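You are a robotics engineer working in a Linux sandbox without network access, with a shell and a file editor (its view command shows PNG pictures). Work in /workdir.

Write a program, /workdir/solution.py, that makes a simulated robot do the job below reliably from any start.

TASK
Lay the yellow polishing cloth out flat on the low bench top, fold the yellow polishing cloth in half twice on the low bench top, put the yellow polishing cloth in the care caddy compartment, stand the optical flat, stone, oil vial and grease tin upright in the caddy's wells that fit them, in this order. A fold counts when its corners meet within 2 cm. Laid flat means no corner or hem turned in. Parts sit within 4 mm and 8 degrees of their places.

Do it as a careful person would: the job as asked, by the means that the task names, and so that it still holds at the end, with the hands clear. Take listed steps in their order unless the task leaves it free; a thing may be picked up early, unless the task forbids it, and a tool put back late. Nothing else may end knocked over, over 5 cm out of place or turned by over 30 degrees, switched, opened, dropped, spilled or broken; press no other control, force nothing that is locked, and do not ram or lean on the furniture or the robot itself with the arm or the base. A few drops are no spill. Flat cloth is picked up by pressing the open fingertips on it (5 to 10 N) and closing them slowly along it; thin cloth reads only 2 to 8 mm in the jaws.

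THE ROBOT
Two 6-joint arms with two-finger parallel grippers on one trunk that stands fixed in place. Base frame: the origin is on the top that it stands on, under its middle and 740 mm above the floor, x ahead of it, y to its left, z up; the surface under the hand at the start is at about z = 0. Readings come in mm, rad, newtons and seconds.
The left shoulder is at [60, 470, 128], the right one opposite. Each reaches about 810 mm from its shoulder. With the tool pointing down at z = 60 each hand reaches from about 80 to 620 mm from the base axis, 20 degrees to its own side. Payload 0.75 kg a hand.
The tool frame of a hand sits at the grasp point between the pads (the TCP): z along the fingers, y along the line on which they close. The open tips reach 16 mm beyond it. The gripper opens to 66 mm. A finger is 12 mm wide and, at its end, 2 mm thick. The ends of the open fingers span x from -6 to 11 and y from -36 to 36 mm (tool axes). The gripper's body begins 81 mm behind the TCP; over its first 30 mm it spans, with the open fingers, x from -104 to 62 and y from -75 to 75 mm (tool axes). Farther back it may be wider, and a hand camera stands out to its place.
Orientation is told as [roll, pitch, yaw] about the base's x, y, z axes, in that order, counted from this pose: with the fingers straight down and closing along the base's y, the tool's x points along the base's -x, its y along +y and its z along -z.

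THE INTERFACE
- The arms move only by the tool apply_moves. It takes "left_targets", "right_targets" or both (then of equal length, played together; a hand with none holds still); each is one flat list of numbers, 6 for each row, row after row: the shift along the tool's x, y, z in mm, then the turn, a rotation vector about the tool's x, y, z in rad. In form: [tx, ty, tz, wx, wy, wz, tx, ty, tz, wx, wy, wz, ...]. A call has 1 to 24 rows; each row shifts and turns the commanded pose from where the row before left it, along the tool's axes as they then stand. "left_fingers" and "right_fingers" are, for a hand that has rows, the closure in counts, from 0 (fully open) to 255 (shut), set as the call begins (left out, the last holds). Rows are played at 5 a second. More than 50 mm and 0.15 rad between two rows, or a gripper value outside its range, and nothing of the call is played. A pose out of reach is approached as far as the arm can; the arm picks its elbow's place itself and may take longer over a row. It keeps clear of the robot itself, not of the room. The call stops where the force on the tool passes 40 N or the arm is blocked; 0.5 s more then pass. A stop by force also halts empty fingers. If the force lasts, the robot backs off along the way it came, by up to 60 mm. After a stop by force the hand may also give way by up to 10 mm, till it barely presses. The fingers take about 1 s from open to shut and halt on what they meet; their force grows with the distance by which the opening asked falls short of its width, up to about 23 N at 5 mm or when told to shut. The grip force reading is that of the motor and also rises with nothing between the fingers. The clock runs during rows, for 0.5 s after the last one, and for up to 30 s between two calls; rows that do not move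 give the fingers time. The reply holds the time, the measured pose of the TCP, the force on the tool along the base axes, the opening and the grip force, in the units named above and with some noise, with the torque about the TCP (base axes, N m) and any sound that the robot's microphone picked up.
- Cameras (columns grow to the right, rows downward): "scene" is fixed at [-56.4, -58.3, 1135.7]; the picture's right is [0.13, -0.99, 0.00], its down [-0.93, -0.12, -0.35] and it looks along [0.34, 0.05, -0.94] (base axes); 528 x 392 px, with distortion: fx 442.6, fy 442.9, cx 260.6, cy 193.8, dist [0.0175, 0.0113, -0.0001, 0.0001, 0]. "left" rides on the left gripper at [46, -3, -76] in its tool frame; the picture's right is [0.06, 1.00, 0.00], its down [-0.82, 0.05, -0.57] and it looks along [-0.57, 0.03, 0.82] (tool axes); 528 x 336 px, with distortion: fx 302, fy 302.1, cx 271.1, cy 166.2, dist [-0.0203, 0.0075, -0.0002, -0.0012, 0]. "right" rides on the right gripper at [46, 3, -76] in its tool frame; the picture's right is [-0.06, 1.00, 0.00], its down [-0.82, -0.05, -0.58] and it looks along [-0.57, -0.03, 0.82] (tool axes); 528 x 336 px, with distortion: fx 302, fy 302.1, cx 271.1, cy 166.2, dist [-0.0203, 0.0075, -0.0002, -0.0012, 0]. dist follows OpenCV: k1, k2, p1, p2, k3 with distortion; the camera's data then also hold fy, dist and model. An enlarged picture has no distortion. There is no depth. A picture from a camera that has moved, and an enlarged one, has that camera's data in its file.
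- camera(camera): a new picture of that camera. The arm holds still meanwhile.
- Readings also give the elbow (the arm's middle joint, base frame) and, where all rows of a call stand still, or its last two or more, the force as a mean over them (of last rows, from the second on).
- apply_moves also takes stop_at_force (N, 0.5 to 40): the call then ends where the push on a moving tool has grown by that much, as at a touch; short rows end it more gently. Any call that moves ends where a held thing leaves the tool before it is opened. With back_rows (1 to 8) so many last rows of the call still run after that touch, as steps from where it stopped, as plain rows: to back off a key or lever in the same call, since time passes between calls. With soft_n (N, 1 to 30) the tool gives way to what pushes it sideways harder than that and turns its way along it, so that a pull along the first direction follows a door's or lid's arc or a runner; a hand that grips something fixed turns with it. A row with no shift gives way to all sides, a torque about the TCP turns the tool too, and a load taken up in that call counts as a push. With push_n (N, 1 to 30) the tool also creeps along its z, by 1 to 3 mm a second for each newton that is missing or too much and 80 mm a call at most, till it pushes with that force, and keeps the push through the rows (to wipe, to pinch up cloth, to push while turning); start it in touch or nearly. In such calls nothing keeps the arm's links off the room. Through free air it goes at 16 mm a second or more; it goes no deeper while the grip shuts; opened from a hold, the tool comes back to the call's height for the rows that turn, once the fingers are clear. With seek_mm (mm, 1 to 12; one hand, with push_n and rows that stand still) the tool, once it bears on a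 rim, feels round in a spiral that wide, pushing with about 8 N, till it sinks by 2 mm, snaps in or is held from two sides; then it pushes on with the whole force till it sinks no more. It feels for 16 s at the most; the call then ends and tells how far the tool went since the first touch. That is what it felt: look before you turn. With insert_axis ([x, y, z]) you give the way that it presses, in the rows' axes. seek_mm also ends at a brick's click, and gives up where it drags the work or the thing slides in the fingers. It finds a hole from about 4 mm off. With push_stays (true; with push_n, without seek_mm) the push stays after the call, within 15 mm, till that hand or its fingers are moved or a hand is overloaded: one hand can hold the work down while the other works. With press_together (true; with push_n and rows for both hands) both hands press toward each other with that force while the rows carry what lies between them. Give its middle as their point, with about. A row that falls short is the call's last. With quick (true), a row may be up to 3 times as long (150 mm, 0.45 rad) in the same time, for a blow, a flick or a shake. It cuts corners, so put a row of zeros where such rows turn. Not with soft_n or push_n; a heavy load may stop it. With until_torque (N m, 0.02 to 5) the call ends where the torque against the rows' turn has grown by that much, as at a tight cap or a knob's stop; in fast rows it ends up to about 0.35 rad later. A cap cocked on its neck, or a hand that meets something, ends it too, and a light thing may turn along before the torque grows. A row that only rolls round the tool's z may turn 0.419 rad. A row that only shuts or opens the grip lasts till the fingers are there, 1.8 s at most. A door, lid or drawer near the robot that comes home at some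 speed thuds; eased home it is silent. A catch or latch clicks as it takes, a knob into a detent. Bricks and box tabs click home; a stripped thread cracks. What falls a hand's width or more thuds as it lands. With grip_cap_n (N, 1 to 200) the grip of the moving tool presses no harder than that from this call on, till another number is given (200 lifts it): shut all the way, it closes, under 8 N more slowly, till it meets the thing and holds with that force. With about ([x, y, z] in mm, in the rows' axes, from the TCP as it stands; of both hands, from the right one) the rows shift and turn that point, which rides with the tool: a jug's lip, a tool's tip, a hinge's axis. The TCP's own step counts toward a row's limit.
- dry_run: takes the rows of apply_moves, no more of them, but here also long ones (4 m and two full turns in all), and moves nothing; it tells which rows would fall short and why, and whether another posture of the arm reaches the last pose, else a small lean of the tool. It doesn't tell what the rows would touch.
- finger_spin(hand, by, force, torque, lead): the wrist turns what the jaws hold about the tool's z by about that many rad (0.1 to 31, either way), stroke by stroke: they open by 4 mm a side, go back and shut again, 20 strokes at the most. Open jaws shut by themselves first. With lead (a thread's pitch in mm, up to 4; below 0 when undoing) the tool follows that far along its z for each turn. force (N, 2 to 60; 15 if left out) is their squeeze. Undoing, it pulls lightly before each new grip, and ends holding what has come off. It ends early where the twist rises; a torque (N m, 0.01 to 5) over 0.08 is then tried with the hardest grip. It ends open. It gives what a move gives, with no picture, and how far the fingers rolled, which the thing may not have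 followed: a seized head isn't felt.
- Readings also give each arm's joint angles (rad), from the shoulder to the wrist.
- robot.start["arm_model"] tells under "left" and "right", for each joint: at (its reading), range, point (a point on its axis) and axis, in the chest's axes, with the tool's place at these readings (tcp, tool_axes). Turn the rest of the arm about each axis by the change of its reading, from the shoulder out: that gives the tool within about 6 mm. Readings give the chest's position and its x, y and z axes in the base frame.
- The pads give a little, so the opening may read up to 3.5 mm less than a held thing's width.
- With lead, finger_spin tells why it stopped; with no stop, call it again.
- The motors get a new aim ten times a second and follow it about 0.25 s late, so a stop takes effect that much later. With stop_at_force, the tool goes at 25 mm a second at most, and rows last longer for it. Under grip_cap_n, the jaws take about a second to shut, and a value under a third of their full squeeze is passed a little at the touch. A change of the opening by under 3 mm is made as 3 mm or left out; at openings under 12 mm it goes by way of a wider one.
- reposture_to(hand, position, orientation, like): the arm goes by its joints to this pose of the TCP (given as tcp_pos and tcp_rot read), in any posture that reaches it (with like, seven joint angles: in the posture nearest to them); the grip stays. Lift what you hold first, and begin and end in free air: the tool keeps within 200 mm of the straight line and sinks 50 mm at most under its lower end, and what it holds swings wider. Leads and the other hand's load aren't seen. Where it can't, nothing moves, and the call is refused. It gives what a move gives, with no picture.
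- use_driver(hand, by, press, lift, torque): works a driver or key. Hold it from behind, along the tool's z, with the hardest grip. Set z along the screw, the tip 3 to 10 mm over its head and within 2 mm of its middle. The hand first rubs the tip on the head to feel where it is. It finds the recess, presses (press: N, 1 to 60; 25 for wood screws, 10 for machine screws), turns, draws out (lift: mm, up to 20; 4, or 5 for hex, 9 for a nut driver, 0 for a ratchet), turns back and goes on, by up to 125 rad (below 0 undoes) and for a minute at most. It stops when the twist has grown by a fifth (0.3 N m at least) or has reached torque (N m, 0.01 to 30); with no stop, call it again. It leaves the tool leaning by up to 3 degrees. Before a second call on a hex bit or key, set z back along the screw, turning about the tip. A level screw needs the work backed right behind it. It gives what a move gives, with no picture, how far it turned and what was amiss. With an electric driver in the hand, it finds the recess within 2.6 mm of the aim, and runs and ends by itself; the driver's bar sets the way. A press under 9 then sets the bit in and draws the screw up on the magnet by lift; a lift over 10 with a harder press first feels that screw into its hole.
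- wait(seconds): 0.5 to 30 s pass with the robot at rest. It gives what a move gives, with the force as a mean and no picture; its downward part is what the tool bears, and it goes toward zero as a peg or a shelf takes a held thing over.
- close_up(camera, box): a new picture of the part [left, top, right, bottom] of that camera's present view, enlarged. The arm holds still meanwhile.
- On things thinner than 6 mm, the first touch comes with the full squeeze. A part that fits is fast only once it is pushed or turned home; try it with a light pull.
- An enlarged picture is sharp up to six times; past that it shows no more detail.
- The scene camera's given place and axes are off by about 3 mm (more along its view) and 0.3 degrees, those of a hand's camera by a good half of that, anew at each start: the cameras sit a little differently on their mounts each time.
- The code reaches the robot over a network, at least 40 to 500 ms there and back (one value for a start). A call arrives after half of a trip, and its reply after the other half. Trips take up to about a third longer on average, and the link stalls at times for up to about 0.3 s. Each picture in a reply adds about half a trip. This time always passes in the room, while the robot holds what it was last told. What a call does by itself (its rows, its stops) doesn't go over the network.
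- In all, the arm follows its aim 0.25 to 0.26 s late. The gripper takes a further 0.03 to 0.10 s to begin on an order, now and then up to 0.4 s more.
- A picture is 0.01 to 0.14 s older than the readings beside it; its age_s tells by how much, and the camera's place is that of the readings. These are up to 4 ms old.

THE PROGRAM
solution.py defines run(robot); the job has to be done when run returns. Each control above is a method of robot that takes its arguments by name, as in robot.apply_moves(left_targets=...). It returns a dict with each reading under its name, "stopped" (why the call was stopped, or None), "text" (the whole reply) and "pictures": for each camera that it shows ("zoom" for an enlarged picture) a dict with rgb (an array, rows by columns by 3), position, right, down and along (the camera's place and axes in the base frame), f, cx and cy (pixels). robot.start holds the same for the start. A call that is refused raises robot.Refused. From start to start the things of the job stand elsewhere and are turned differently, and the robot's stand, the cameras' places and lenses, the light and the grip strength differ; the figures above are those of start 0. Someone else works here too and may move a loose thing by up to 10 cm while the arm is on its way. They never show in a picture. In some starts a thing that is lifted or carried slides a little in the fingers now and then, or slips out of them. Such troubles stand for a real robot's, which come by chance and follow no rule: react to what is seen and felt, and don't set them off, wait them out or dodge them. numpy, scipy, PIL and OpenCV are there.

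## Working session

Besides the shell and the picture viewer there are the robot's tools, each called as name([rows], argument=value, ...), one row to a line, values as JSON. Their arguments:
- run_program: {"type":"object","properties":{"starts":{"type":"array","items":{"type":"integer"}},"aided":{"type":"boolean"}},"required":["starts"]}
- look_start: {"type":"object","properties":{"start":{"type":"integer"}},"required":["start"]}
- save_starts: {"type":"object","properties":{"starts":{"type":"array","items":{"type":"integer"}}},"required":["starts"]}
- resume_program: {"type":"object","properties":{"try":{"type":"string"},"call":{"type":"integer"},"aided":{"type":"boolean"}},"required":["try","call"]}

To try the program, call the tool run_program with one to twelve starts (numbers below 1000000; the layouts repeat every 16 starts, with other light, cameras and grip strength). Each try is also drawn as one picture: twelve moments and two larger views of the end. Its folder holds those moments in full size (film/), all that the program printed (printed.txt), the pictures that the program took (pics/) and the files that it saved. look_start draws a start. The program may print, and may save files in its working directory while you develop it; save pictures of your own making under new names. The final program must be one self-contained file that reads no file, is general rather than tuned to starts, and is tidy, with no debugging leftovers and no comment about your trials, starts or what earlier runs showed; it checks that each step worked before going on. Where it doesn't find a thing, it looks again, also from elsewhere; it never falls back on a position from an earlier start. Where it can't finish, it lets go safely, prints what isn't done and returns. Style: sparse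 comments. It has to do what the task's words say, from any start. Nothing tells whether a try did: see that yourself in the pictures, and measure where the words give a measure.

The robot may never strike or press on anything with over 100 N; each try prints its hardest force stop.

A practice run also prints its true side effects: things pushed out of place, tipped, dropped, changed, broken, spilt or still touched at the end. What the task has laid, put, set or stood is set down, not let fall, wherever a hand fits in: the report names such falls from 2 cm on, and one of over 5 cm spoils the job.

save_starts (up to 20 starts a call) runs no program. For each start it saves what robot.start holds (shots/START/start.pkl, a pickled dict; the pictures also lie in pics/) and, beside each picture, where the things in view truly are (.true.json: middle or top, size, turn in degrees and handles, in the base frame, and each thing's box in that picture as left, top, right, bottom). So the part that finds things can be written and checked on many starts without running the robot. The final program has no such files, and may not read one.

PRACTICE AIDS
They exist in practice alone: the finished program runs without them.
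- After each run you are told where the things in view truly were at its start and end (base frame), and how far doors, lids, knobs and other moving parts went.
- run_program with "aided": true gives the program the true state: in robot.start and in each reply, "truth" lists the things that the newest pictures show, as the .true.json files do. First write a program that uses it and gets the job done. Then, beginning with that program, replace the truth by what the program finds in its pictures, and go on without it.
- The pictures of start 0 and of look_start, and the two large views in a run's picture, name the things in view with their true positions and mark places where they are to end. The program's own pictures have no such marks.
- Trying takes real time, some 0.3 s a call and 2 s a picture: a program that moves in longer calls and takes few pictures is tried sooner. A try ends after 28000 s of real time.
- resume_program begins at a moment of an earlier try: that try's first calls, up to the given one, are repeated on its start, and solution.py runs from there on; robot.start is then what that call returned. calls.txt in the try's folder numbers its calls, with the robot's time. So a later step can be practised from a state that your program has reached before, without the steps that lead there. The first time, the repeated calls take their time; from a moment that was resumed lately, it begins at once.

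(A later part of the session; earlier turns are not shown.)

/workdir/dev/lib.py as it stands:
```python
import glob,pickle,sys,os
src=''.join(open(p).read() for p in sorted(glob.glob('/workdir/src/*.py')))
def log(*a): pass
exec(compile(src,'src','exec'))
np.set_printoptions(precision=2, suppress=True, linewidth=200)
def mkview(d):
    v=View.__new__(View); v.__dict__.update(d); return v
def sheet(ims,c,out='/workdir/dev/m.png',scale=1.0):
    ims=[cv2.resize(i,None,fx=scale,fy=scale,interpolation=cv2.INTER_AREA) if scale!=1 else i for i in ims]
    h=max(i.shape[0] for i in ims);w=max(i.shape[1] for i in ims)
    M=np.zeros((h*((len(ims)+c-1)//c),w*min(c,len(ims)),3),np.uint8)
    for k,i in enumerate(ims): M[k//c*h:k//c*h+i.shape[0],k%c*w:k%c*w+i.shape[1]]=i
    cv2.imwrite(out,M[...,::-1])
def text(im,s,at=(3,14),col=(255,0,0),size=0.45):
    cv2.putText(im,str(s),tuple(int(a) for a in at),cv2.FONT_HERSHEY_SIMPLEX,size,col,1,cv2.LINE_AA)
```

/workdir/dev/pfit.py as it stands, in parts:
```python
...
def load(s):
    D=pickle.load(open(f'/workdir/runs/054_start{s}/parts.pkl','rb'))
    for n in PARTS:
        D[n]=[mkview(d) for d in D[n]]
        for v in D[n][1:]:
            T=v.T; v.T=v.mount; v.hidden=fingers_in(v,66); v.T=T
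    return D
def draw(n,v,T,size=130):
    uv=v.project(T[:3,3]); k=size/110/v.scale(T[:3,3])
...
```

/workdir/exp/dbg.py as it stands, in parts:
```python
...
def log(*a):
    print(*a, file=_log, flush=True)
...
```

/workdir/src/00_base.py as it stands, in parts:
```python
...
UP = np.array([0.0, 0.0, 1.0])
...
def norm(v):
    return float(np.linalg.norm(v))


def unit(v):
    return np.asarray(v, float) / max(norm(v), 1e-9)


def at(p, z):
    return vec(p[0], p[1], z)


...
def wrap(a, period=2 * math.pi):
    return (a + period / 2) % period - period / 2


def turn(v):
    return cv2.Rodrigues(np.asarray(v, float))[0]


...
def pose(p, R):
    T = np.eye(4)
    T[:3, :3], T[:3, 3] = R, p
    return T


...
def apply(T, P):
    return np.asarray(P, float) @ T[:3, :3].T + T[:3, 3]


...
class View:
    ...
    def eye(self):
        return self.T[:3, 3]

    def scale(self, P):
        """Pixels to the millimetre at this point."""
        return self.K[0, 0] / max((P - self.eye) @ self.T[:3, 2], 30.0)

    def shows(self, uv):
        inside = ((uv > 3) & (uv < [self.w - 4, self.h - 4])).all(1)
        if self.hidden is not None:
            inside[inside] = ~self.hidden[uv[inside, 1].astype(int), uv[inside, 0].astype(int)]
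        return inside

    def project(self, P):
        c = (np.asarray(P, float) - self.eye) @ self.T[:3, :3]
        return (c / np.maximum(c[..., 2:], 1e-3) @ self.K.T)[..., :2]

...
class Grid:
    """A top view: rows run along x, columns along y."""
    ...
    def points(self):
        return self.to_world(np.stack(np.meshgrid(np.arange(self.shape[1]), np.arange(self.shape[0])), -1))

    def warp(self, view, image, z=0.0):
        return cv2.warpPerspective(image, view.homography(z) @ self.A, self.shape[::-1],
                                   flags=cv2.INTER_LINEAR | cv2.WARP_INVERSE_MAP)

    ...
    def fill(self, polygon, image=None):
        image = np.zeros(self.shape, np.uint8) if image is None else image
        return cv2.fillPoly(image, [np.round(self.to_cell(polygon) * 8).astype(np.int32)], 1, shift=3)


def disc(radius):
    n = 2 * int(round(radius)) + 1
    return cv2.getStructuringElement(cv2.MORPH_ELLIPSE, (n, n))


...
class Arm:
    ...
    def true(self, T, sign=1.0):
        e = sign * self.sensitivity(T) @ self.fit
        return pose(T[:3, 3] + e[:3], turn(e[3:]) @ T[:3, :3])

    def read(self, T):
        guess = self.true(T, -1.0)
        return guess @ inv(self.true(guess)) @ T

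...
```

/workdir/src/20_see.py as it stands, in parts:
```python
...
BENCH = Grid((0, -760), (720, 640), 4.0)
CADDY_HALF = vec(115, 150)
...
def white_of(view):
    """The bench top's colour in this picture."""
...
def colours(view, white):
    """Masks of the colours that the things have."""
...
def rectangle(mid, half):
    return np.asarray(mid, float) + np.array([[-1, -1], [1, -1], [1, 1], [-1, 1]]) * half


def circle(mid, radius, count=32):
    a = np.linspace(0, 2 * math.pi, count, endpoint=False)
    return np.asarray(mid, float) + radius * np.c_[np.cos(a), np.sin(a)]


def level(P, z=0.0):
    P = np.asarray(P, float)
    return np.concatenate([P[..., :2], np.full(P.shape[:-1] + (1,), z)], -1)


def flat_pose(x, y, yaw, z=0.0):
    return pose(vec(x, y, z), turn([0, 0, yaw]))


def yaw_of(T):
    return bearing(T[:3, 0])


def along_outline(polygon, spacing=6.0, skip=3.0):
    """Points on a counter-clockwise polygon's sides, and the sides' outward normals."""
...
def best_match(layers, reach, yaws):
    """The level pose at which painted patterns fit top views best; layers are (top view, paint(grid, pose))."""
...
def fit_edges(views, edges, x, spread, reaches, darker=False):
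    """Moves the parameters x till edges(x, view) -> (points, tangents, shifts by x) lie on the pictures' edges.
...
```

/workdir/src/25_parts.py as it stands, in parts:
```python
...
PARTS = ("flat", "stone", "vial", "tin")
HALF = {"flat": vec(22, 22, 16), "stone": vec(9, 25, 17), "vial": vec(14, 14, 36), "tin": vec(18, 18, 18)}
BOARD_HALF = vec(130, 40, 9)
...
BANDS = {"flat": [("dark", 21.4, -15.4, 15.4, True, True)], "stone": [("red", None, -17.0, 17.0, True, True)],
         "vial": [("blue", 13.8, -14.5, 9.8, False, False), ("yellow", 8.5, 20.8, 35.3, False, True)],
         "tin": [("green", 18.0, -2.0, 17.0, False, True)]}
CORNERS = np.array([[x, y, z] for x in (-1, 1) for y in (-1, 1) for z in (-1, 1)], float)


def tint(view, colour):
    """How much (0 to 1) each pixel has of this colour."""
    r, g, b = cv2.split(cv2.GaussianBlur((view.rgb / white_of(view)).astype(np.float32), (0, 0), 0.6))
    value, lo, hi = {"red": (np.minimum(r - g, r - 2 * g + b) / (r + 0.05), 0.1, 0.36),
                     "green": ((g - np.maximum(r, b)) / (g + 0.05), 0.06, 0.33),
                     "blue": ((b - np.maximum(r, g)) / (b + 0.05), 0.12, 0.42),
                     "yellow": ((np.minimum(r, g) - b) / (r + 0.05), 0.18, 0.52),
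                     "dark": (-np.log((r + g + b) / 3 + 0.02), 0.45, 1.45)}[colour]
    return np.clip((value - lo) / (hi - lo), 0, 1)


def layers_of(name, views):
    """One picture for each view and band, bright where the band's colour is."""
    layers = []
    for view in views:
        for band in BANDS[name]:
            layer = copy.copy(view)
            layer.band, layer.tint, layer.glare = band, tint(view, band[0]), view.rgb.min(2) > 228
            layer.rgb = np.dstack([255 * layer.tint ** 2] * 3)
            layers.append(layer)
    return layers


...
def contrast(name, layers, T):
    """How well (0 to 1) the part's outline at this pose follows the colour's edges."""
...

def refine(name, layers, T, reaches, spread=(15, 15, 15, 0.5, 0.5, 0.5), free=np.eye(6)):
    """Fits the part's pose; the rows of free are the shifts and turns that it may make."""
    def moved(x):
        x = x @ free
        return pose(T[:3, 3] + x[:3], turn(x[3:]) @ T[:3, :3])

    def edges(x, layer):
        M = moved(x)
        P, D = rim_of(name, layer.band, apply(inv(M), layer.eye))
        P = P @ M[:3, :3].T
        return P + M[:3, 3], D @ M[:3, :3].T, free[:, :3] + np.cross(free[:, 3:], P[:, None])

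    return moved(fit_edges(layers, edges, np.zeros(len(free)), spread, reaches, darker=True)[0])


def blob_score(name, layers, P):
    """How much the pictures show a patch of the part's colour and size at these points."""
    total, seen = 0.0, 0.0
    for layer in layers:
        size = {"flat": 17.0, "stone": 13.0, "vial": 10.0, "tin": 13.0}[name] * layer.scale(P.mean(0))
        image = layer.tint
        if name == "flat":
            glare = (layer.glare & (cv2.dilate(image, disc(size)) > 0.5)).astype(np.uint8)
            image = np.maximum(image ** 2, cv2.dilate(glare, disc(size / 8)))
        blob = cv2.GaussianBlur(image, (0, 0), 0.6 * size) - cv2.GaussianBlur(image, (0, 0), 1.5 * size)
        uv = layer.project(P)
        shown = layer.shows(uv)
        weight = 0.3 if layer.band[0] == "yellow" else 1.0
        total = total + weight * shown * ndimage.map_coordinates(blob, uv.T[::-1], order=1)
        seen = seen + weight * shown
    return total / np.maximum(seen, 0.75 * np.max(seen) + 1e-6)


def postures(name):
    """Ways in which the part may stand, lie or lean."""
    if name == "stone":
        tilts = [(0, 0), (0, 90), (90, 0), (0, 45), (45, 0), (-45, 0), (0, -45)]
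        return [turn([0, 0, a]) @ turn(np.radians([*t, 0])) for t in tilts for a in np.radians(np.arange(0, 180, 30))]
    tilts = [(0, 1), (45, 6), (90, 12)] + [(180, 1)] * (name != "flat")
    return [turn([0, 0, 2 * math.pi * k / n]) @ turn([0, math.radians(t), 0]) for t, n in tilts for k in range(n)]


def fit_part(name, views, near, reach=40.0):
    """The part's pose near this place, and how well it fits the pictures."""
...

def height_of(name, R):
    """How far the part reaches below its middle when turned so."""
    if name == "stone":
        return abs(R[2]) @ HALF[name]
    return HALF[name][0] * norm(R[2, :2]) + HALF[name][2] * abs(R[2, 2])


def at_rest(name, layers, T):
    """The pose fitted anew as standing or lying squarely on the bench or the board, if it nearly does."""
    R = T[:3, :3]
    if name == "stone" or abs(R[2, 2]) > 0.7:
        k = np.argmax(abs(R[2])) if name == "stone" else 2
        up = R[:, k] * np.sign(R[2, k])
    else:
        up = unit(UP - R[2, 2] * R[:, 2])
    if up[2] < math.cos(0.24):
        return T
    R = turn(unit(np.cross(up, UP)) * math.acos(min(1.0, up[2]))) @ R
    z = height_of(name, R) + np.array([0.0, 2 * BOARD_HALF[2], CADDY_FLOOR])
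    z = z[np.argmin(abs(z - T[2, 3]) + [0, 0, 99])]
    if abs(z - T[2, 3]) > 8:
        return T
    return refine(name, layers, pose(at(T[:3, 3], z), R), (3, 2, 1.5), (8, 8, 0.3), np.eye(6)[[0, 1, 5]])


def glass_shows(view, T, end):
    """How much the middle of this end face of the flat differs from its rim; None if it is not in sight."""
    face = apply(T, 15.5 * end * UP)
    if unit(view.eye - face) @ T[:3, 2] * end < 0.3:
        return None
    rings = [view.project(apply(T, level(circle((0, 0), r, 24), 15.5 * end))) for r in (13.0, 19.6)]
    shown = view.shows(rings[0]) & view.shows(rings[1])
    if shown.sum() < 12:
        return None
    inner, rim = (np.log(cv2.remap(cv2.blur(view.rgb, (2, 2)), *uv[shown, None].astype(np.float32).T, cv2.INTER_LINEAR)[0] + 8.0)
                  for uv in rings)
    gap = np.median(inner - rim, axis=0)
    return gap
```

View /workdir/dev/m.png

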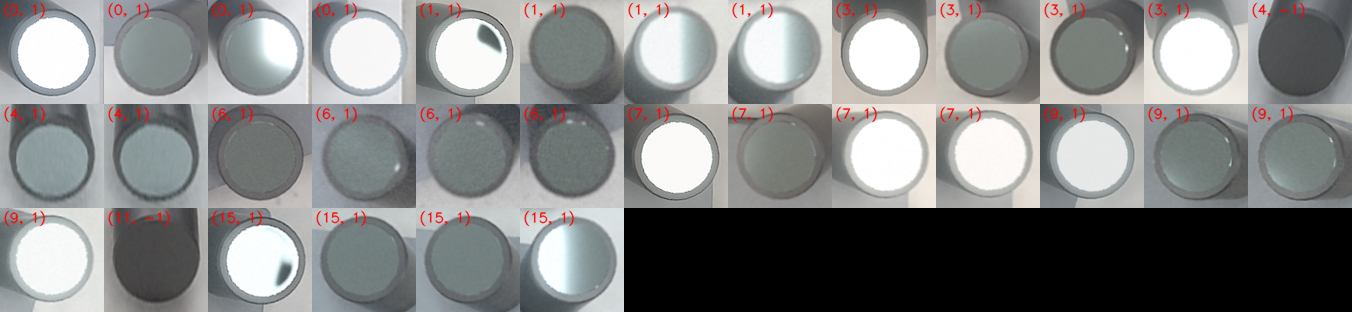

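```bash
cd /workdir; python3 - <<'E'
p='/workdir/src/25_parts.py'; s=open(p).read()
s=s[:s.index('def glass_shows')]+'''def glass_up(views, T):
    """Above 0 if the flat's glass is at its upper end, below 0 if at the other, 0 if no picture tells."""
    votes = 0.0
    for view, end in ((v, e) for v in views for e in (1, -1)):
        facing = unit(view.eye - apply(T, 15.5 * end * UP)) @ T[:3, 2] * end
        rings = [view.project(apply(T, level(circle((0, 0), r, 24), 15.5 * end))) for r in (13.0, 19.6)]
        shown = view.shows(rings[0]) & view.shows(rings[1])
        if facing > 0.25 and shown.sum() >= 12:
            inner, rim = (ndimage.map_coordinates(view.rgb[..., 1] + 8.0, uv[shown].T[::-1], order=1) for uv in rings)
            votes += end * facing * np.clip(np.median(np.log(inner / rim)) - 0.055, -0.05, 0.1)
    return votes


def spots_of(name, view, allowed, count=3):
    """The likeliest places of the part in one picture, among the allowed cells of the bench."""
    P = level(BENCH.points(), 25.0)
    ahead = allowed & ((P - view.eye) @ view.T[:3, 2] > 60) & view.shows(view.project(P).reshape(-1, 2)).reshape(BENCH.shape)
    score = np.zeros(BENCH.shape)
    if ahead.any():
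        score[ahead] = blob_score(name, layers_of(name, [view]), P[ahead])
    peaks = (score == ndimage.maximum_filter(score, 11)) & (score > 0.03)
    return P[peaks][np.argsort(-score[peaks])[:count]]


def paint_board(grid, T):
    inner, outer = (grid.fill(apply(T, level(rectangle((0, 0), BOARD_HALF[:2] + d)))) for d in (0, 24))
    return 2.0 * inner - outer


def guess_board(view, white):
    masks = colours(view, white)
    top = BENCH.warp(view, masks["slate"].astype(np.float32) - masks["light"], 2 * BOARD_HALF[2])
    P = BENCH.points()
    top *= (P[..., 1] > -60) & (P[..., 0] < 560)
    score, T = best_match([(top, paint_board)], 165, np.radians(np.arange(0, 180, 4)))
    return T if score > 12000 else None


def fit_board(views, T, reaches=(10, 6, 3, 2)):
    P, N = along_outline(rectangle((0, 0), BOARD_HALF[:2]), 4.0, 10.0)

    def edges(x, view):
        M = flat_pose(*x)
        out = level(N) @ M[:3, :3].T
        Q = apply(M, level(P))
        Q[:, 2] = 2 * BOARD_HALF[2] * (((view.eye - Q) * out).sum(1) < 0)
        return Q, np.cross(out, UP), np.stack([Q * 0 + (1, 0, 0), Q * 0 + (0, 1, 0), np.cross(UP, Q - M[:3, 3])], 1)

    x, share = fit_edges(views, edges, [*T[:2, 3], yaw_of(T)], (10, 10, 0.1), reaches, darker=True)
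    return flat_pose(*x), share
'''
open(p,'w').write(s)
E
cat > dev/spot.py <<'E'
from pfit import *
import json
P=BENCH.points()
def allowed_of(T):
    A=(P[...,0]>60)&(P[...,0]<660)&(P[...,1]<600)
    for c,r in (((60,470),125),((60,-470),125),((0,0),70)): A&=np.linalg.norm(P-c,axis=2)>r
    c=T['caddy']; A&=BENCH.fill(apply(flat_pose(*c['centre'][:2],math.radians(c['yaw'])),level(rectangle((0,0),CADDY_HALF+8))))==0
    return A
for s in (0,1,3,4,6,7,9,11,13,15):
    D=load(s); v=mkview(D['scene']); T=D['truth']; A=allowed_of(T); out=[]; tiles=[mkview(d) for d in D['tiles']]
    for n in PARTS:
        S=spots_of(n,v,A); c=np.array(T[n]['centre'],float); r=[]
        for p in S:
            t=min(tiles,key=lambda v:abs((v.project(p)-[v.w/2,v.h/2])/[v.w,v.h]).max())
            if norm((p-c)[:2])<30: t=D[n][0]
            if t.shows(t.project(p[None]))[0]:
                M,q=fit_part(n,[t],p,15); r.append('%d:%.2f/t%d'%(norm((p-c)[:2]),q,math.degrees(math.acos(M[2,2]))))
            else: r.append('%d'%norm((p-c)[:2]))
        out.append(n+' '+' '.join(r))
    B=guess_board(v,D['white']); b=T['board']
    M,sh=fit_board(tiles,B)
    print(s,' | '.join(out),'| board',(M[:2,3]-b['centre'][:2]).round(),round(math.degrees(wrap(yaw_of(M)-math.radians(b['yaw']),math.pi)),1),round(sh,2))
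for s in range(16):
    st=pickle.load(open(f'/workdir/shots/{s}/start.pkl','rb')); v=View(st['pictures']['scene'])
    T={t['name'].split()[-1]:t for t in json.load(open(glob.glob(f'/workdir/shots/{s}/pics/*scene*.true.json')[0]))['things']}
    B=guess_board(v,white_of(v)); A=allowed_of(T)
    print(s,[[int(norm((p-T[n]['centre'])[:2])) for p in spots_of(n,v,A)] for n in PARTS],None if B is None else (B[:2,3]-T['board']['centre'][:2]).round())
E
cd dev; python3 spot.py
```

```text
0 flat 2:0.57/t6 1131 1185 | stone 10:1.00/t1 | vial 24:0.80/t1 144:0.15/t58 188:0.24/t8 | tin 7:0.98/t56 | board [  0. -26.] -0.1 0.38
1 flat 11:0.53/t6 1239 313:0.16/t69 | stone 11:0.96/t1 | vial 4:0.90/t90 177:0.26/t61 234:0.31/t53 | tin 10:0.88/t91 | board [ 1. -9.] 1.0 0.23
3 flat 7:0.50/t6 294 1116 | stone 11:0.68/t99 | vial 10:0.94/t87 390:0.32/t107 419 | tin 13:0.86/t91 | board [-15. -29.] 0.2 0.41
4 flat 14:0.98/t91 1225 1154 | stone 9:0.95/t0 | vial 5:0.95/t90 32:0.95/t90 200:0.27/t23 | tin 11:0.97/t64 | board [-5. -3.] -0.3 0.45Traceback (most recent call last):
  File "/workdir/dev/spot.py", line 20, in <module>
    B=guess_board(v,D['white']); b=T['board']
                                   ~^^^^^^^^^
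KeyError: 'board'
```

```bash
cd /workdir/dev; cat > t.py <<'E'
from pfit import *
import json
ims=[]
for s in range(16):
    st=pickle.load(open(f'/workdir/shots/{s}/start.pkl','rb')); v=View(st['pictures']['scene']); w=white_of(v)
    T={t['name'].split()[-1]:t for t in json.load(open(glob.glob(f'/workdir/shots/{s}/pics/*scene*.true.json')[0]))['things']}
    b=T['board']; M=flat_pose(*b['centre'][:2],math.radians(b['yaw']))
    uv=v.project(apply(M,level(Grid((-120,-30),(120,30),6).points().reshape(-1,2),18))).astype(int)
    print(s,np.median(v.rgb[uv[:,1],uv[:,0]]/w,0),end='; ')
    r,g,bb=cv2.split((v.rgb/w).astype(np.float32)); G=Grid((40,100),(480,640),2.)
    ims.append(np.hstack([G.warp(v,v.rgb,18),G.warp(v,np.dstack([np.clip((bb-r)/(g+.05)*1200,0,255)]*3).astype(np.uint8),18)]))
sheet(ims,4,scale=.72)
E
python3 t.py
```

```text
0 [0.59 0.64 0.65]; 1 [0.65 0.67 0.72]; 2 [0.58 0.61 0.65]; 3 [0.6  0.62 0.66]; 4 [0.61 0.66 0.7 ]; 5 [0.55 0.61 0.62]; 6 [0.53 0.58 0.59]; 7 [0.68 0.72 0.77]; 8 [0.55 0.58 0.6 ]; 9 [0.56 0.6  0.64]; 10 [0.58 0.63 0.66]; 11 [0.55 0.58 0.62]; 12 [0.57 0.61 0.64]; 13 [0.58 0.62 0.67]; 14 [0.64 0.69 0.72]; 15 [0.67 0.71 0.75]; 
```

View /workdir/dev/m.png

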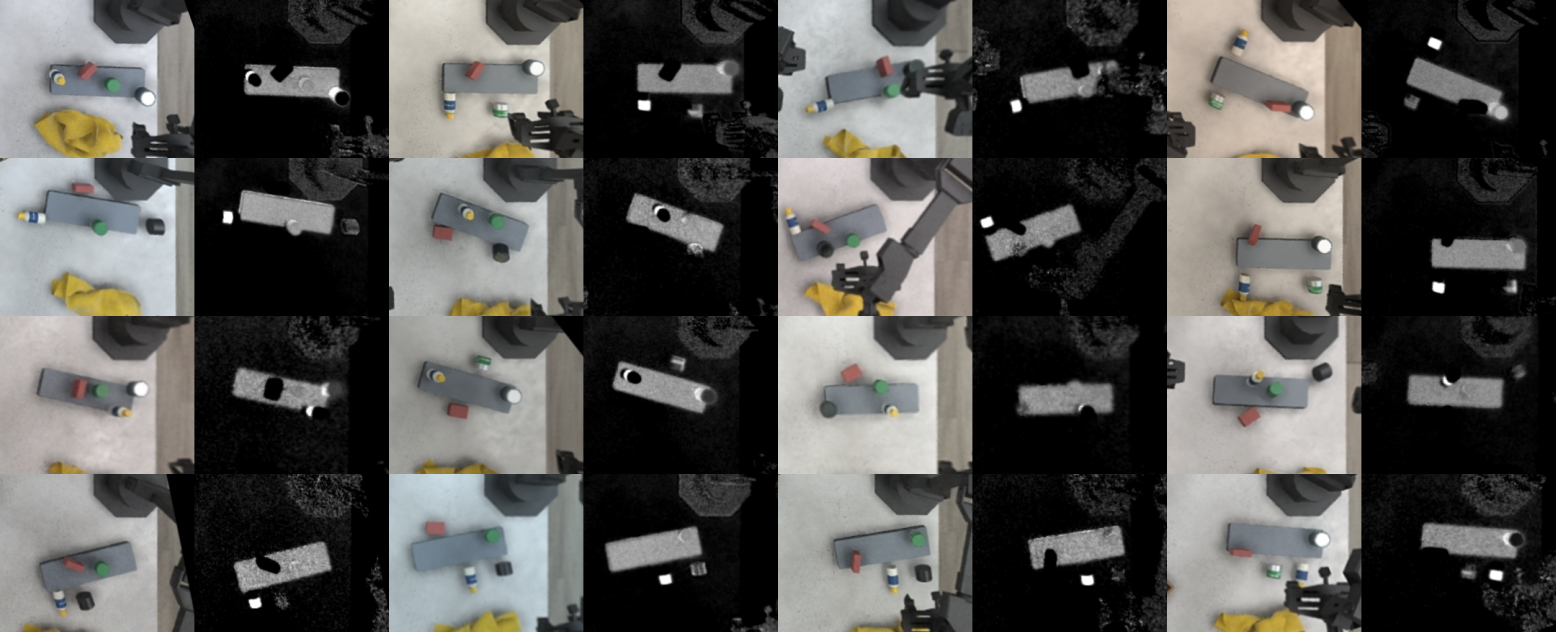

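```bash
cd /workdir; python3 - <<'E'
p='/workdir/src/25_parts.py'; s=open(p).read()
a=s.index('def guess_board'); b=s.index('def fit_board')
s=s[:a]+'''def guess_board(view, white):
    r, g, b = cv2.split(cv2.blur((view.rgb / white).astype(np.float32), (3, 3)))
    slate = ((b - r) / (g + 0.05) > 0.05) & (g > 0.42) & (g < 0.82)
    top = BENCH.warp(view, slate.astype(np.float32) - 0.3 * (g > 0.82), 2 * BOARD_HALF[2]).astype(np.float32)
    top *= BENCH.points()[..., 0] > 40
    score, T = best_match([(top, paint_board)], 165, np.radians(np.arange(0, 180, 4)))
    return T if score > 8000 else None


'''+s[b:]
s=s.replace("return Q, np.cross(out, UP), np","return Q, np.cross(UP, out), np")
open(p,'w').write(s)
E
cd dev; sed -i "s/b=T\['board'\]/b=[t for t in json.load(open(glob.glob(f'\/workdir\/shots\/{s}\/pics\/*scene*.true.json')[0]))['things'] if 'board' in t['name']][0]/" spot.py; python3 spot.py
```

```text
0 flat 2:0.57/t6 1131 1185 | stone 10:1.00/t1 | vial 24:0.80/t1 144:0.15/t58 188:0.24/t8 | tin 7:0.98/t56 | board [-0. -4.] -0.1 0.84
1 flat 11:0.53/t6 1239 313:0.16/t69 | stone 11:0.96/t1 | vial 4:0.90/t90 177:0.26/t61 234:0.31/t53 | tin 10:0.88/t91 | board [2. 7.] 0.1 0.86
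3 flat 7:0.50/t6 294 1116 | stone 11:0.68/t99 | vial 10:0.94/t87 390:0.32/t107 419 | tin 13:0.86/t91 | board [-5. -0.] 0.2 0.83
4 flat 14:0.98/t91 1225 1154 | stone 9:0.95/t0 | vial 5:0.95/t90 32:0.95/t90 200:0.27/t23 | tin 11:0.97/t64 | board [-3. -1.] -0.3 0.79
6 flat 19:0.40/t55 844 400 | stone 3:0.98/t56 | vial 9:0.95/t90 199:0.27/t85 284:0.24/t33 | tin 2:0.98/t2 | board [-4. -9.] -0.2 0.69
7 flat 7:0.55/t6 1165 1216 | stone 16:0.92/t35 | vial 4:0.73/t88 47:0.23/t16 122 | tin 15:0.85/t90 | board [ 2. -2.] -0.3 0.8
9 flat 995 1033 24:0.33/t21 | stone 5:0.98/t36 | vial 360:0.14/t103 275:0.25/t52 24:0.79/t1 | tin 10:0.94/t87 | board [-3. -2.] 0.3 0.88
11 flat 4:0.99/t91 1305 1274 | stone 7:0.97/t41 | vial 267:0.33/t67 33:0.74/t1 324:0.20/t28 | tin 18:0.92/t0 | board [-6.  8.] 0.3 0.9
13 flat 13:0.51/t13 1154 1113 | stone 7:1.00/t91 | vial 7:0.90/t90 156:0.16/t111 107:0.26/t60 | tin 7:0.98/t40 | board [-5. -1.] -0.1 0.93
15 flat 13:0.50/t8 1145 1196 | stone 15:0.86/t86 | vial 13:0.92/t90 246:0.26/t54 243 | tin 5:0.89/t91 | board [-6. 12.] -0.3 0.67
0 [[1040, 106, 307], [10], [24, 145, 188], [7]] [-2. -3.]
1 [[977, 163, 327], [11], [4, 177, 234], [10]] [0. 5.]
2 [[33, 184, 475], [6], [6, 99, 102], [11]] [-1.  2.]
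3 [[130, 438, 7], [11], [10, 390, 419], [13]] [-8. -3.]
4 [[1092, 303, 14], [11], [5, 32, 200], [11]] [-6. -1.]
5 [[10, 209, 416], [11], [22, 299, 328], [12]] [-2. -4.]
6 [[8, 406, 295], [3], [9, 363, 199], [2]] [-3. -8.]
7 [[1069, 144, 7], [8], [4, 47, 122], [17]] [ 0. -3.]
8 [[954, 271, 3], [4], [226, 263, 201], [5]] [-1. -6.]
9 [[250, 937, 1002], [13], [24, 275, 360], [10]] [-5. -8.]
10 [[374, 934, 939], [5], [272, 236, 302], [8]] [-4. -3.]
11 [[4, 605, 806], [7], [33, 267, 324], [18]] [-7.  2.]
12 [[14, 220, 209], [13], [7, 120, 202], [7]] [-4. -6.]
13 [[960, 193, 1113], [7], [7, 156, 148], [7]] [-5. -3.]
14 [[1184, 1017, 109], [12], [9, 184, 188], [9]] [-8.  2.]
15 [[1255, 1024, 1128], [15], [10, 246, 243], [5]] [-6.  8.]
```

```bash
cd /workdir; python3 - <<'E'
p='/workdir/src/25_parts.py'; s=open(p).read()
a=s.index('def spots_of'); b=s.index('def paint_board')
s=s[:a]+'''def spots_of(name, views, allowed, count=4):
    """The likeliest places of the part among the allowed cells of the bench, each with the view that shows it best."""
    P = level(BENCH.points()[allowed], 25.0)
    score, best = np.zeros(BENCH.shape), np.zeros((len(views), len(P)))
    for k, view in enumerate(views):
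        shown = ((P - view.eye) @ view.T[:3, 2] > 60) & view.shows(view.project(P))
        if shown.any():
            best[k, shown] = blob_score(name, layers_of(name, [view]), P[shown])
    score[allowed] = best.max(0)
    peaks = np.flatnonzero(((score == ndimage.maximum_filter(score, 11)) & (score > 0.03))[allowed])
    return [(P[i], views[best[:, i].argmax()]) for i in peaks[np.argsort(-score[allowed][peaks])][:count]]


'''+s[b:]
s=s.replace('''            layer.band, layer.tint, layer.glare = band, tint(view, band[0]), view.rgb.min(2) > 228
''','''            layer.band, layer.tint = band, tint(view, band[0])
            layer.glare = (view.rgb > np.minimum(1.12 * white_of(view), 235)).all(2)
''')
s=s.replace('''            glare = (layer.glare & (cv2.dilate(image, disc(size)) > 0.5)).astype(np.uint8)
            image = np.maximum(image ** 2, cv2.dilate(glare, disc(size / 8)))
''','''            glare = cv2.morphologyEx(layer.glare.astype(np.uint8), cv2.MORPH_OPEN, disc(size / 4))
            image = np.maximum(image ** 2, cv2.dilate(glare, disc(size / 6)))
''')
open(p,'w').write(s)
E
cd dev; cat > spot.py <<'E'
from pfit import *
import json
P=BENCH.points()
def allowed_of(T):
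    A=(P[...,0]>60)&(P[...,0]<660)&(P[...,1]<600)
    for c,r in (((60,470),125),((60,-470),125),((0,0),70)): A&=np.linalg.norm(P-c,axis=2)>r
    c=T['caddy']; A&=BENCH.fill(apply(flat_pose(*c['centre'][:2],math.radians(c['yaw'])),level(rectangle((0,0),CADDY_HALF+8))))==0
    return A
for run,s in [(54,s) for s in (0,1,3,4,6,7,9,11,13,15)]+[(9,s) for s in (2,10,12,3,6)]:
    T={t['name'].split()[-1]:t for t in json.load(open(glob.glob(f'/workdir/shots/{s}/pics/*scene*.true.json')[0]))['things']}
    tiles=[mkview(d) for d in (load(s)['tiles'] if run==54 else pickle.load(open(f'/workdir/runs/009_start{s}/tiles.pkl','rb'))[0])]
    A=allowed_of(T); out=[]
    for n in PARTS:
        c=np.array(T[n]['centre'],float); r=[]
        for p,t in spots_of(n,tiles,A):
            M,q=fit_part(n,[t],p,15); r.append('%d:%.2f'%(norm((M[:3,3]-c)[:2]),q))
        out.append(n+' '+' '.join(r))
    print(s,' | '.join(out))
E
time python3 spot.py
```

```text
0 flat 1:0.55 74:0.00 103:0.42 192:0.40 | stone 1:1.00 | vial 5:0.76 173:0.23 120:0.12 215:0.34 | tin 3:0.73
1 flat 8:0.56 168:0.34 310:0.16 148:0.27 | stone 16:0.53 | vial 2:0.89 186:0.22 245:0.20 195:0.17 | tin 5:0.88
3 flat 4:0.52 256:0.33 95:0.25 251:0.10 | stone 13:0.69 | vial 8:0.93 396:0.24 343:0.28 360:0.14 | tin 10:0.86
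4 flat 61:0.00 2:0.99 51:0.07 319:0.40 | stone 5:0.94 | vial 11:0.22 7:0.95 186:0.25 214:0.17 | tin 2:0.98
6 flat 107:0.26 14:0.38 55:0.22 212:0.27 | stone 4:0.97 | vial 9:0.95 358:0.32 178:0.20 275:0.16 | tin 6:0.98
7 flat 3:0.53 63:0.00 94:0.00 239:0.25 | stone 2:0.92 | vial 7:0.72 109:0.31 62:0.28 65:0.23 | tin 4:0.86
9 flat 2:0.52 119:0.00 238:0.24 253:0.24 | stone 13:0.97 | vial 8:0.69 244:0.02 266:0.24 340:0.20 | tin 18:0.92
11 flat 10:0.88 163:0.00 134:0.13 150:0.19 | stone 2:1.00 | vial 21:0.68 294:0.33 308:0.26 306:0.27 | tin 14:0.91
13 flat 104:0.22 4:1.00 103:0.38 186:0.17 | stone 8:0.70 | vial 6:0.90 153:0.17 145:0.33 92:0.21 | tin 4:0.97
15 flat 14:0.65 156:0.00 93:0.00 86:0.10 | stone 14:0.97 | vial 9:0.91 273:0.26 193:0.20 114:0.15 | tin 11:0.88
2 flat 3:0.82 871:0.00 77:0.31 753:0.00 | stone 5:0.98 | vial 5:0.91 45:0.47 94:0.26 104:0.16 | tin 5:0.92
10 flat 645:0.00 662:0.00 716:0.00 653:0.00 | stone 3:1.00 | vial 7:0.46 248:0.27 286:0.13 312:0.19 | tin 8:0.91
12 flat 2:1.00 739:0.11 561:0.00 740:0.13 | stone 6:0.70 17:0.56 642:0.48 698:0.49 | vial 8:0.85 116:0.26 192:0.22 156:0.19 | tin 11:0.98
3 flat 5:0.54 839:0.07 833:0.13 705:0.10 | stone 1:0.63 10:0.69 766:0.20 767:0.21 | vial 8:0.92 424:0.24 418:0.28 428:0.18 | tin 9:0.86
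6 flat 758:0.00 107:0.26 677:0.00 394:0.00 | stone 5:0.97 | vial 9:0.95 199:0.32 281:0.24 259:0.19 | tin 2:0.97
real	0m35.156s
user	0m35.051s
sys	0m0.255s
```

```bash
cd /workdir; python3 - <<'E'
p='/workdir/src/25_parts.py'; s=open(p).read()
a=s.index('def blob_score'); b=s.index('def postures')
s=s[:a]+'''def blob_score(name, layers, P):
    """How much the pictures show a patch of the part's colour and size, clear of its surround, at these points."""
    total, seen = 0.0, 0.0
    for layer in layers:
        size = {"dark": 20.0, "red": 19.0, "green": 16.0, "blue": 14.0, "yellow": 9.0}[layer.band[0]] * layer.scale(P.mean(0))
        image = layer.tint
        if name == "flat":
            glare = (layer.rgb_seen > np.minimum(1.1 * layer.white, 235)).all(2).astype(np.uint8)
            image = np.maximum(image, cv2.dilate(cv2.morphologyEx(glare, cv2.MORPH_OPEN, disc(size / 5)), disc(size / 6)))
        image = cv2.GaussianBlur(image, (0, 0), 0.4 * size)
        uv = layer.project(P)
        samples = [ndimage.map_coordinates(image, (uv + d).T[::-1], order=1, mode="nearest")
                   for d in np.vstack([(0, 0), circle((0, 0), 2.1 * size, 10)])]
        ring = np.sort(samples[1:], axis=0)
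        weight = layer.shows(uv) * (0.4 if layer.band[0] == "yellow" else 1.0)
        total, seen = total + weight * (samples[0] - (ring[-3] + ring.mean(0)) / 2), seen + weight
    return total / np.maximum(seen, 0.75 * np.max(seen) + 1e-6)


'''+s[b:]
s=s.replace('''            layer.band, layer.tint = band, tint(view, band[0])
            layer.glare = (view.rgb > np.minimum(1.12 * white_of(view), 235)).all(2)
''','''            layer.band, layer.tint, layer.rgb_seen = band, tint(view, band[0]), view.rgb
''').replace("view.rgb / white_of(view)","view.rgb / view.white")
open(p,'w').write(s)
p='/workdir/dev/pfit.py'; s=open(p).read()
s=s.replace('''        for v in D[n][1:]:
''','''        D[n][0].white=D['white']
        for v in D[n][1:]:
''').replace('''    return D
''','''    w=np.median([white_of(v) for n in PARTS for v in D[n][1:]],0)
    for n in PARTS:
        for v in D[n][1:]: v.white=w
    return D
''',1)
open(p,'w').write(s)
p='/workdir/dev/spot.py'; s=open(p).read()
s=s.replace("    A=allowed_of(T); out=[]","    w=white_of(View(pickle.load(open(f'/workdir/shots/{s}/start.pkl','rb'))['pictures']['scene']))\n    for t in tiles: t.white=w\n    A=allowed_of(T); out=[]")
open(p,'w').write(s)
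E
cd dev; python3 spot.py; python3 pfit.py | sed 's/\[[^]]*\]//g'; python3 - <<'E'
from pfit import *
for s in (0,4,9):
    D=load(s); print([white_of(v).round() for n in PARTS for v in D[n][1:3]])
E
```

```text
0 flat 2:0.69 115:0.18 194:0.38 256:0.20 | stone 1:1.00 | vial 2:0.76 113:0.15 220:0.32 189:0.15 | tin 10:0.97
1 flat 6:0.69 167:0.39 309:0.26 244:0.46 | stone 12:0.96 | vial 3:0.89 172:0.21 170:0.22 235:0.18 | tin 5:0.87
3 flat 5:0.52 256:0.35 85:0.29 238:0.39 | stone 4:1.00 | vial 8:0.92 410:0.26 328:0.14 318:0.17 | tin 7:0.86
4 flat 3:1.00 163:0.45 230:0.46 330:0.48 | stone 3:0.91 | vial 7:0.94 7:0.94 209:0.20 349:0.11 | tin 2:0.97
6 flat 7:0.95 60:0.22 203:0.35 118:0.35 | stone 4:0.97 | vial 9:0.95 41:0.48 185:0.24 264:0.17 | tin 6:0.97
7 flat 3:0.68 197:0.35 249:0.28 115:0.45 | stone 2:0.85 | vial 7:0.71 40:0.22 78:0.48 89:0.42 | tin 4:0.85
9 flat 1:0.51 236:0.26 120:0.57 157:0.27 | stone 13:0.97 | vial 7:0.68 244:0.02 274:0.24 356:0.24 | tin 18:0.91
11 flat 10:1.00 148:0.24 188:0.27 326:0.22 | stone 2:1.00 | vial 19:0.74 324:0.33 264:0.23 306:0.27 | tin 13:0.91
13 flat 4:1.00 104:0.32 99:0.54 124:0.39 | stone 5:1.00 | vial 8:0.89 114:0.20 152:0.23 71:0.27 | tin 4:0.97
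15 flat 13:0.72 92:0.51 235:0.18 137:0.52 | stone 14:0.97 | vial 9:0.90 266:0.24 178:0.13 247:0.29 | tin 11:0.89
2 flat 1082:0.00 1:0.60 89:0.47 109:0.34 | stone 3:0.98 | vial 5:0.91 17:0.21 125:0.20 122:0.34 | tin 6:0.91
10 flat 1:0.97 145:0.25 153:0.22 210:0.20 | stone 3:1.00 | vial 4:0.67 336:0.23 226:0.20 244:0.27 | tin 2:0.91
12 flat 3:1.00 100:0.21 120:0.43 124:0.34 | stone 2:1.00 | vial 8:0.84 137:0.21 133:0.11 212:0.32 | tin 10:0.98
3 flat 4:0.53 255:0.35 97:0.30 237:0.47 | stone 4:1.00 | vial 9:0.91 400:0.23 427:0.18 350:0.14 | tin 9:0.86
6 flat 7:0.93 59:0.23 119:0.35 85:0.17 | stone 4:0.97 | vial 9:0.95 36:0.47 191:0.23 321:0.19 | tin 2:0.98
0 flat  t2/0 q0.72 0.2s | stone  t1/0 q0.99 0.4s | vial  t1/0 q0.79 0.4s | tin  t2/0 q0.94 0.2s
1 flat  t1/0 q0.61 0.2s | stone  t0/0 q0.93 0.5s | vial  t90/90 q0.86 0.4s | tin  t92/90 q0.80 0.2s
3 flat  t2/0 q0.57 0.2s | stone  t2/0 q0.94 0.4s | vial  t90/90 q0.88 0.4s | tin  t91/90 q0.85 0.2s
4 flat  t91/90 q0.85 0.2s | stone  t1/0 q0.75 0.5s | vial  t90/90 q0.91 0.4s | tin  t0/0 q0.91 0.2s
6 flat  t2/0 q0.91 0.2s | stone  t0/0 q0.93 0.5s | vial  t90/90 q0.85 0.4s | tin  t0/0 q0.93 0.2s
7 flat  t1/0 q0.62 0.2s | stone  t33/34 q0.93 0.5s | vial  t90/90 q0.67 0.4s | tin  t91/90 q0.86 0.2s
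9 flat  t0/0 q0.61 0.2s | stone  t85/90 q0.91 0.5s | vial  t1/0 q0.81 0.4s | tin  t89/90 q0.87 0.2s
11 flat  t89/90 q0.94 0.2s | stone  t92/90 q0.87 0.5s | vial  t0/0 q0.74 0.4s | tin  t2/0 q0.89 0.2s
13 flat  t91/90 q0.99 0.2s | stone  t92/90 q0.92 0.5s | vial  t90/90 q0.89 0.4s | tin  t2/0 q0.92 0.2s
15 flat  t17/0 q0.36 0.2s | stone  t1/0 q0.97 0.5s | vial  t90/90 q0.90 0.4s | tin  t91/90 q0.86 0.2s
[array([216., 216., 219.]), array([199., 200., 203.]), array([223., 224., 229.]), array([212., 213., 216.]), array([210., 211., 216.]), array([226., 227., 231.]), array([237., 238., 241.]), array([198., 199., 202.])]
[array([178., 185., 187.]), array([173., 181., 183.]), array([144., 151., 153.]), array([150., 158., 161.]), array([179., 187., 190.]), array([190., 198., 200.]), array([183., 191., 194.]), array([177., 185., 188.])]
[array([172., 173., 167.]), array([185., 186., 179.]), array([201., 202., 195.]), array([172., 172., 166.]), array([189., 190., 185.]), array([184., 184., 178.]), array([173., 175., 169.]), array([174., 175., 169.])]
```

```bash
cd /workdir; python3 - <<'E'
p='/workdir/src/25_parts.py'; s=open(p).read()
a=s.index('def postures'); b=s.index('def glass_up')
s=s[:a]+'''def height_of(name, R):
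    """How far the part reaches below its middle when turned so."""
    if name == "stone":
        return abs(R[2]) @ HALF[name]
    return HALF[name][0] * norm(R[2, :2]) + HALF[name][2] * abs(R[2, 2])


def postures(name):
    """Ways in which the part may rest squarely, and ways in which it may lean."""
    def spun(tilts, count, full=math.pi):
        return [turn([0, 0, full * k / count]) @ turn(np.radians([*t, 0])) for t in tilts for k in range(count)]

    if name == "stone":
        return spun([(0, 0), (0, 90), (90, 0)], 8), spun([(0, 45), (0, -45), (40, 0), (-40, 0)], 5)
    ends = spun([(0, 0)] + [(0, 180)] * (name != "flat"), 1)
    return ends + spun([(0, 90)], 12, 2 * math.pi), spun([(0, 35), (0, 65), (0, 125)], 7, 2 * math.pi)


def fit_part(name, views, near, reach=40.0, floors=(0.0, 2 * BOARD_HALF[2])):
    """The part's pose near this place, and how well it fits the pictures."""
    layers, several = layers_of(name, views), len(views) > 1
    steps = np.arange(-reach, reach + 1, 3.0)
    P = np.stack(np.meshgrid(steps + near[0], steps + near[1], np.arange(10.0, 62, 4) if several else near[2]), -1).reshape(-1, 3)
    mid = P[np.argmax(blob_score(name, layers, P))]
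    band, ray = UP * sum(BANDS[name][0][2:4]) / 2, mid - views[0].eye
    resting, leaning_ways = postures(name)
    trials = [(pose(mid - R @ band, R), SLIDE_AND_TILT, 0.0) for R in leaning_ways if several]
    for R, floor in ((R, f) for R in resting for f in floors):
        rise = floor + height_of(name, R) + (R @ band)[2] - mid[2]
        if abs(rise) < 22 or not several:
            trials.append((pose(mid - R @ band + rise * (UP if several else ray / ray[2]), R), SLIDE, 0.06))
    for reaches, keep in (((9, 6, 4), 5), ((4, 3, 2, 1.5), 1)):
        fits = [(refine(name, layers, T, reaches, free), free, bonus) for T, free, bonus in trials]
        trials = sorted(fits, key=lambda fit: -contrast(name, layers, fit[0]) - fit[2])[:keep]
    return trials[0][0], contrast(name, layers, trials[0][0])


'''+s[b:]
s=s.replace('''def refine(name, layers, T, reaches, spread=(15, 15, 15, 0.5, 0.5, 0.5), free=np.eye(6)):''','''def refine(name, layers, T, reaches, free):''')
s=s.replace("np.zeros(len(free)), spread, reaches","np.zeros(len(free)), abs(free) @ [15, 15, 15, 0.5, 0.5, 0.5], reaches")
s=s.replace('CORNERS = np.array([[x, y, z] for x in (-1, 1) for y in (-1, 1) for z in (-1, 1)], float)\n','SLIDE, SLIDE_AND_TILT = np.eye(6)[[0, 1, 5]], np.eye(6)\n')
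open(p,'w').write(s)
p='/workdir/dev/pfit.py'; s=open(p).read()
s=s.replace("v.white=w","v.white=white_of(v)")
open(p,'w').write(s)
E
cd dev; python3 pfit.py; cat > t.py <<'E'
from pfit import *
for s in (0,1,3,4,6,7,9,11,13,15):
    D=load(s); out=[]
    for n in PARTS:
        c=np.array(D['truth'][n]['centre'],float)
        T,q=fit_part(n,D[n],at(c,25)); r=[]
        for V in ([D[n][0]],[D[n][1]],[D[n][0],D[n][2]]):
            M,q=fit_part(n,V,at(c,25)); r.append('%.1f/%d'%(norm(M[:3,3]-T[:3,3]),math.degrees(math.acos(min(1,abs(M[:3,2]@T[:3,2]))))))
        out.append(n+' '+' '.join(r))
    print(s,' | '.join(out))
E
python3 t.py
```

```text
0 flat [-0.7 -3.1  0. ] t0/0 q0.71 0.4s | stone [-0.4 -3.6  0. ] t0/0 q0.99 0.6s | vial [-0.6 -3.3 -0.8] t1/0 q0.80 0.8s | tin [-0.2 -2.9  0. ] t0/0 q0.93 0.3s
1 flat [1.5 5.8 2.1] t9/0 q0.62 0.4s | stone [1.9 7.1 0. ] t0/0 q0.93 0.6s | vial [1.2 7.4 0. ] t90/90 q0.86 0.7s | tin [1.7 7.1 0. ] t90/90 q0.78 0.4s
3 flat [-4.9  0.   0. ] t0/0 q0.61 0.4s | stone [-4.1  0.3  0. ] t0/0 q0.93 0.7s | vial [-4.3 -0.6  0. ] t90/90 q0.87 0.8s | tin [-4.5 -0.7  0. ] t90/90 q0.86 0.3s
4 flat [ -9.7 -11.1  18. ] t90/90 q0.38 0.4s | stone [-2.9 -1.1  0. ] t0/0 q0.76 0.7s | vial [-2.1 -0.1  0. ] t90/90 q0.90 0.7s | tin [-3.2 -1.1  0. ] t0/0 q0.91 0.3s
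6 flat [ -1.3  -6.5 -18. ] t0/0 q0.51 0.3s | stone [-3.3 -8.5  0. ] t0/0 q0.94 0.6s | vial [-3.3 -8.2  0. ] t90/90 q0.85 0.8s | tin [-4.4 -8.7  0. ] t0/0 q0.93 0.3s
7 flat [ 2.2 -2.6  0. ] t0/0 q0.60 0.4s | stone [ 1.4 -2.  -0.2] t33/34 q0.93 0.7s | vial [ 0.5 -2.8  0. ] t90/90 q0.66 0.8s | tin [ 2.6 -3.4  0. ] t90/90 q0.86 0.4s
9 flat [-3.  -2.5  0. ] t0/0 q0.61 0.4s | stone [-3.3 -2.5  0. ] t90/90 q0.85 0.6s | vial [-2.4 -1.8 -1.2] t1/0 q0.81 0.8s | tin [-3.8 -2.4  0. ] t90/90 q0.86 0.5s
11 flat [  7.4 -16.4  28.9] t11/90 q0.21 0.4s | stone [-5.   7.9  0. ] t90/90 q0.87 0.6s | vial [-4.9  7.4 -0.7] t0/0 q0.74 0.8s | tin [-5.5  7.4  0. ] t0/0 q0.89 0.3s
13 flat [-5.1 -2.1  0. ] t90/90 q0.99 0.3s | stone [-5.1 -0.9  0. ] t90/90 q0.89 0.6s | vial [-5.5 -1.3  0. ] t90/90 q0.89 0.8s | tin [-4.  -1.1  0. ] t0/0 q0.91 0.3s
15 flat [-5.7 12.5  0. ] t0/0 q0.72 0.3s | stone [-5.  11.5  0. ] t0/0 q0.98 0.6s | vial [-5.5 13.   0. ] t90/90 q0.89 0.7s | tin [-4.7 12.1  0. ] t90/90 q0.86 0.4s
0 flat 0.4/0 0.3/0 1.3/4 | stone 0.3/0 0.1/0 0.0/0 | vial 0.9/0 1.0/0 0.3/0 | tin 0.1/0 0.1/0 0.4/2
1 flat 3.4/0 0.2/0 7.9/0 | stone 20.1/0 0.3/0 0.2/0 | vial 0.1/0 0.4/0 0.1/0 | tin 0.1/0 18.8/13 0.2/0
3 flat 0.3/0 1.0/0 0.2/0 | stone 0.2/0 0.8/0 0.1/0 | vial 0.5/0 0.1/0 0.2/0 | tin 20.5/0 0.3/0 0.1/0
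4 flat 18.7/67 9.7/71 12.6/14 | stone 0.3/0 0.7/0 0.2/0 | vial 0.6/0 0.3/0 0.1/0 | tin 20.3/0 0.3/0 0.0/0
6 flat 18.2/0 24.1/90 4.5/4 | stone 18.4/0 0.4/0 0.1/0 | vial 0.1/0 0.2/1 0.1/0 | tin 0.1/0 0.2/0 0.2/0
7 flat 0.6/0 0.2/0 7.4/90 | stone 2.9/81 1.9/66 1.9/4 | vial 19.8/0 0.1/0 0.3/0 | tin 20.9/0 0.5/0 0.2/0
9 flat 1.2/0 6.8/0 0.2/0 | stone 0.2/0 0.2/0 0.1/0 | vial 1.3/0 1.5/0 0.1/0 | tin 0.3/1 0.4/0 0.1/0
11 flat 0.2/0 0.2/0 0.0/0 | stone 0.1/0 0.5/0 0.1/0 | vial 21.3/89 1.2/0 0.2/0 | tin 0.3/0 0.2/0 0.1/0
13 flat 0.4/0 0.4/0 0.1/0 | stone 0.1/0 0.2/0 0.1/0 | vial 0.1/0 0.5/0 0.1/0 | tin 0.2/0 0.1/0 0.1/0
15 flat 4.7/22 5.3/22 5.3/22 | stone 0.2/0 0.8/0 0.3/0 | vial 0.4/0 0.3/0 0.2/0 | tin 19.6/0 0.4/0 0.1/0
```

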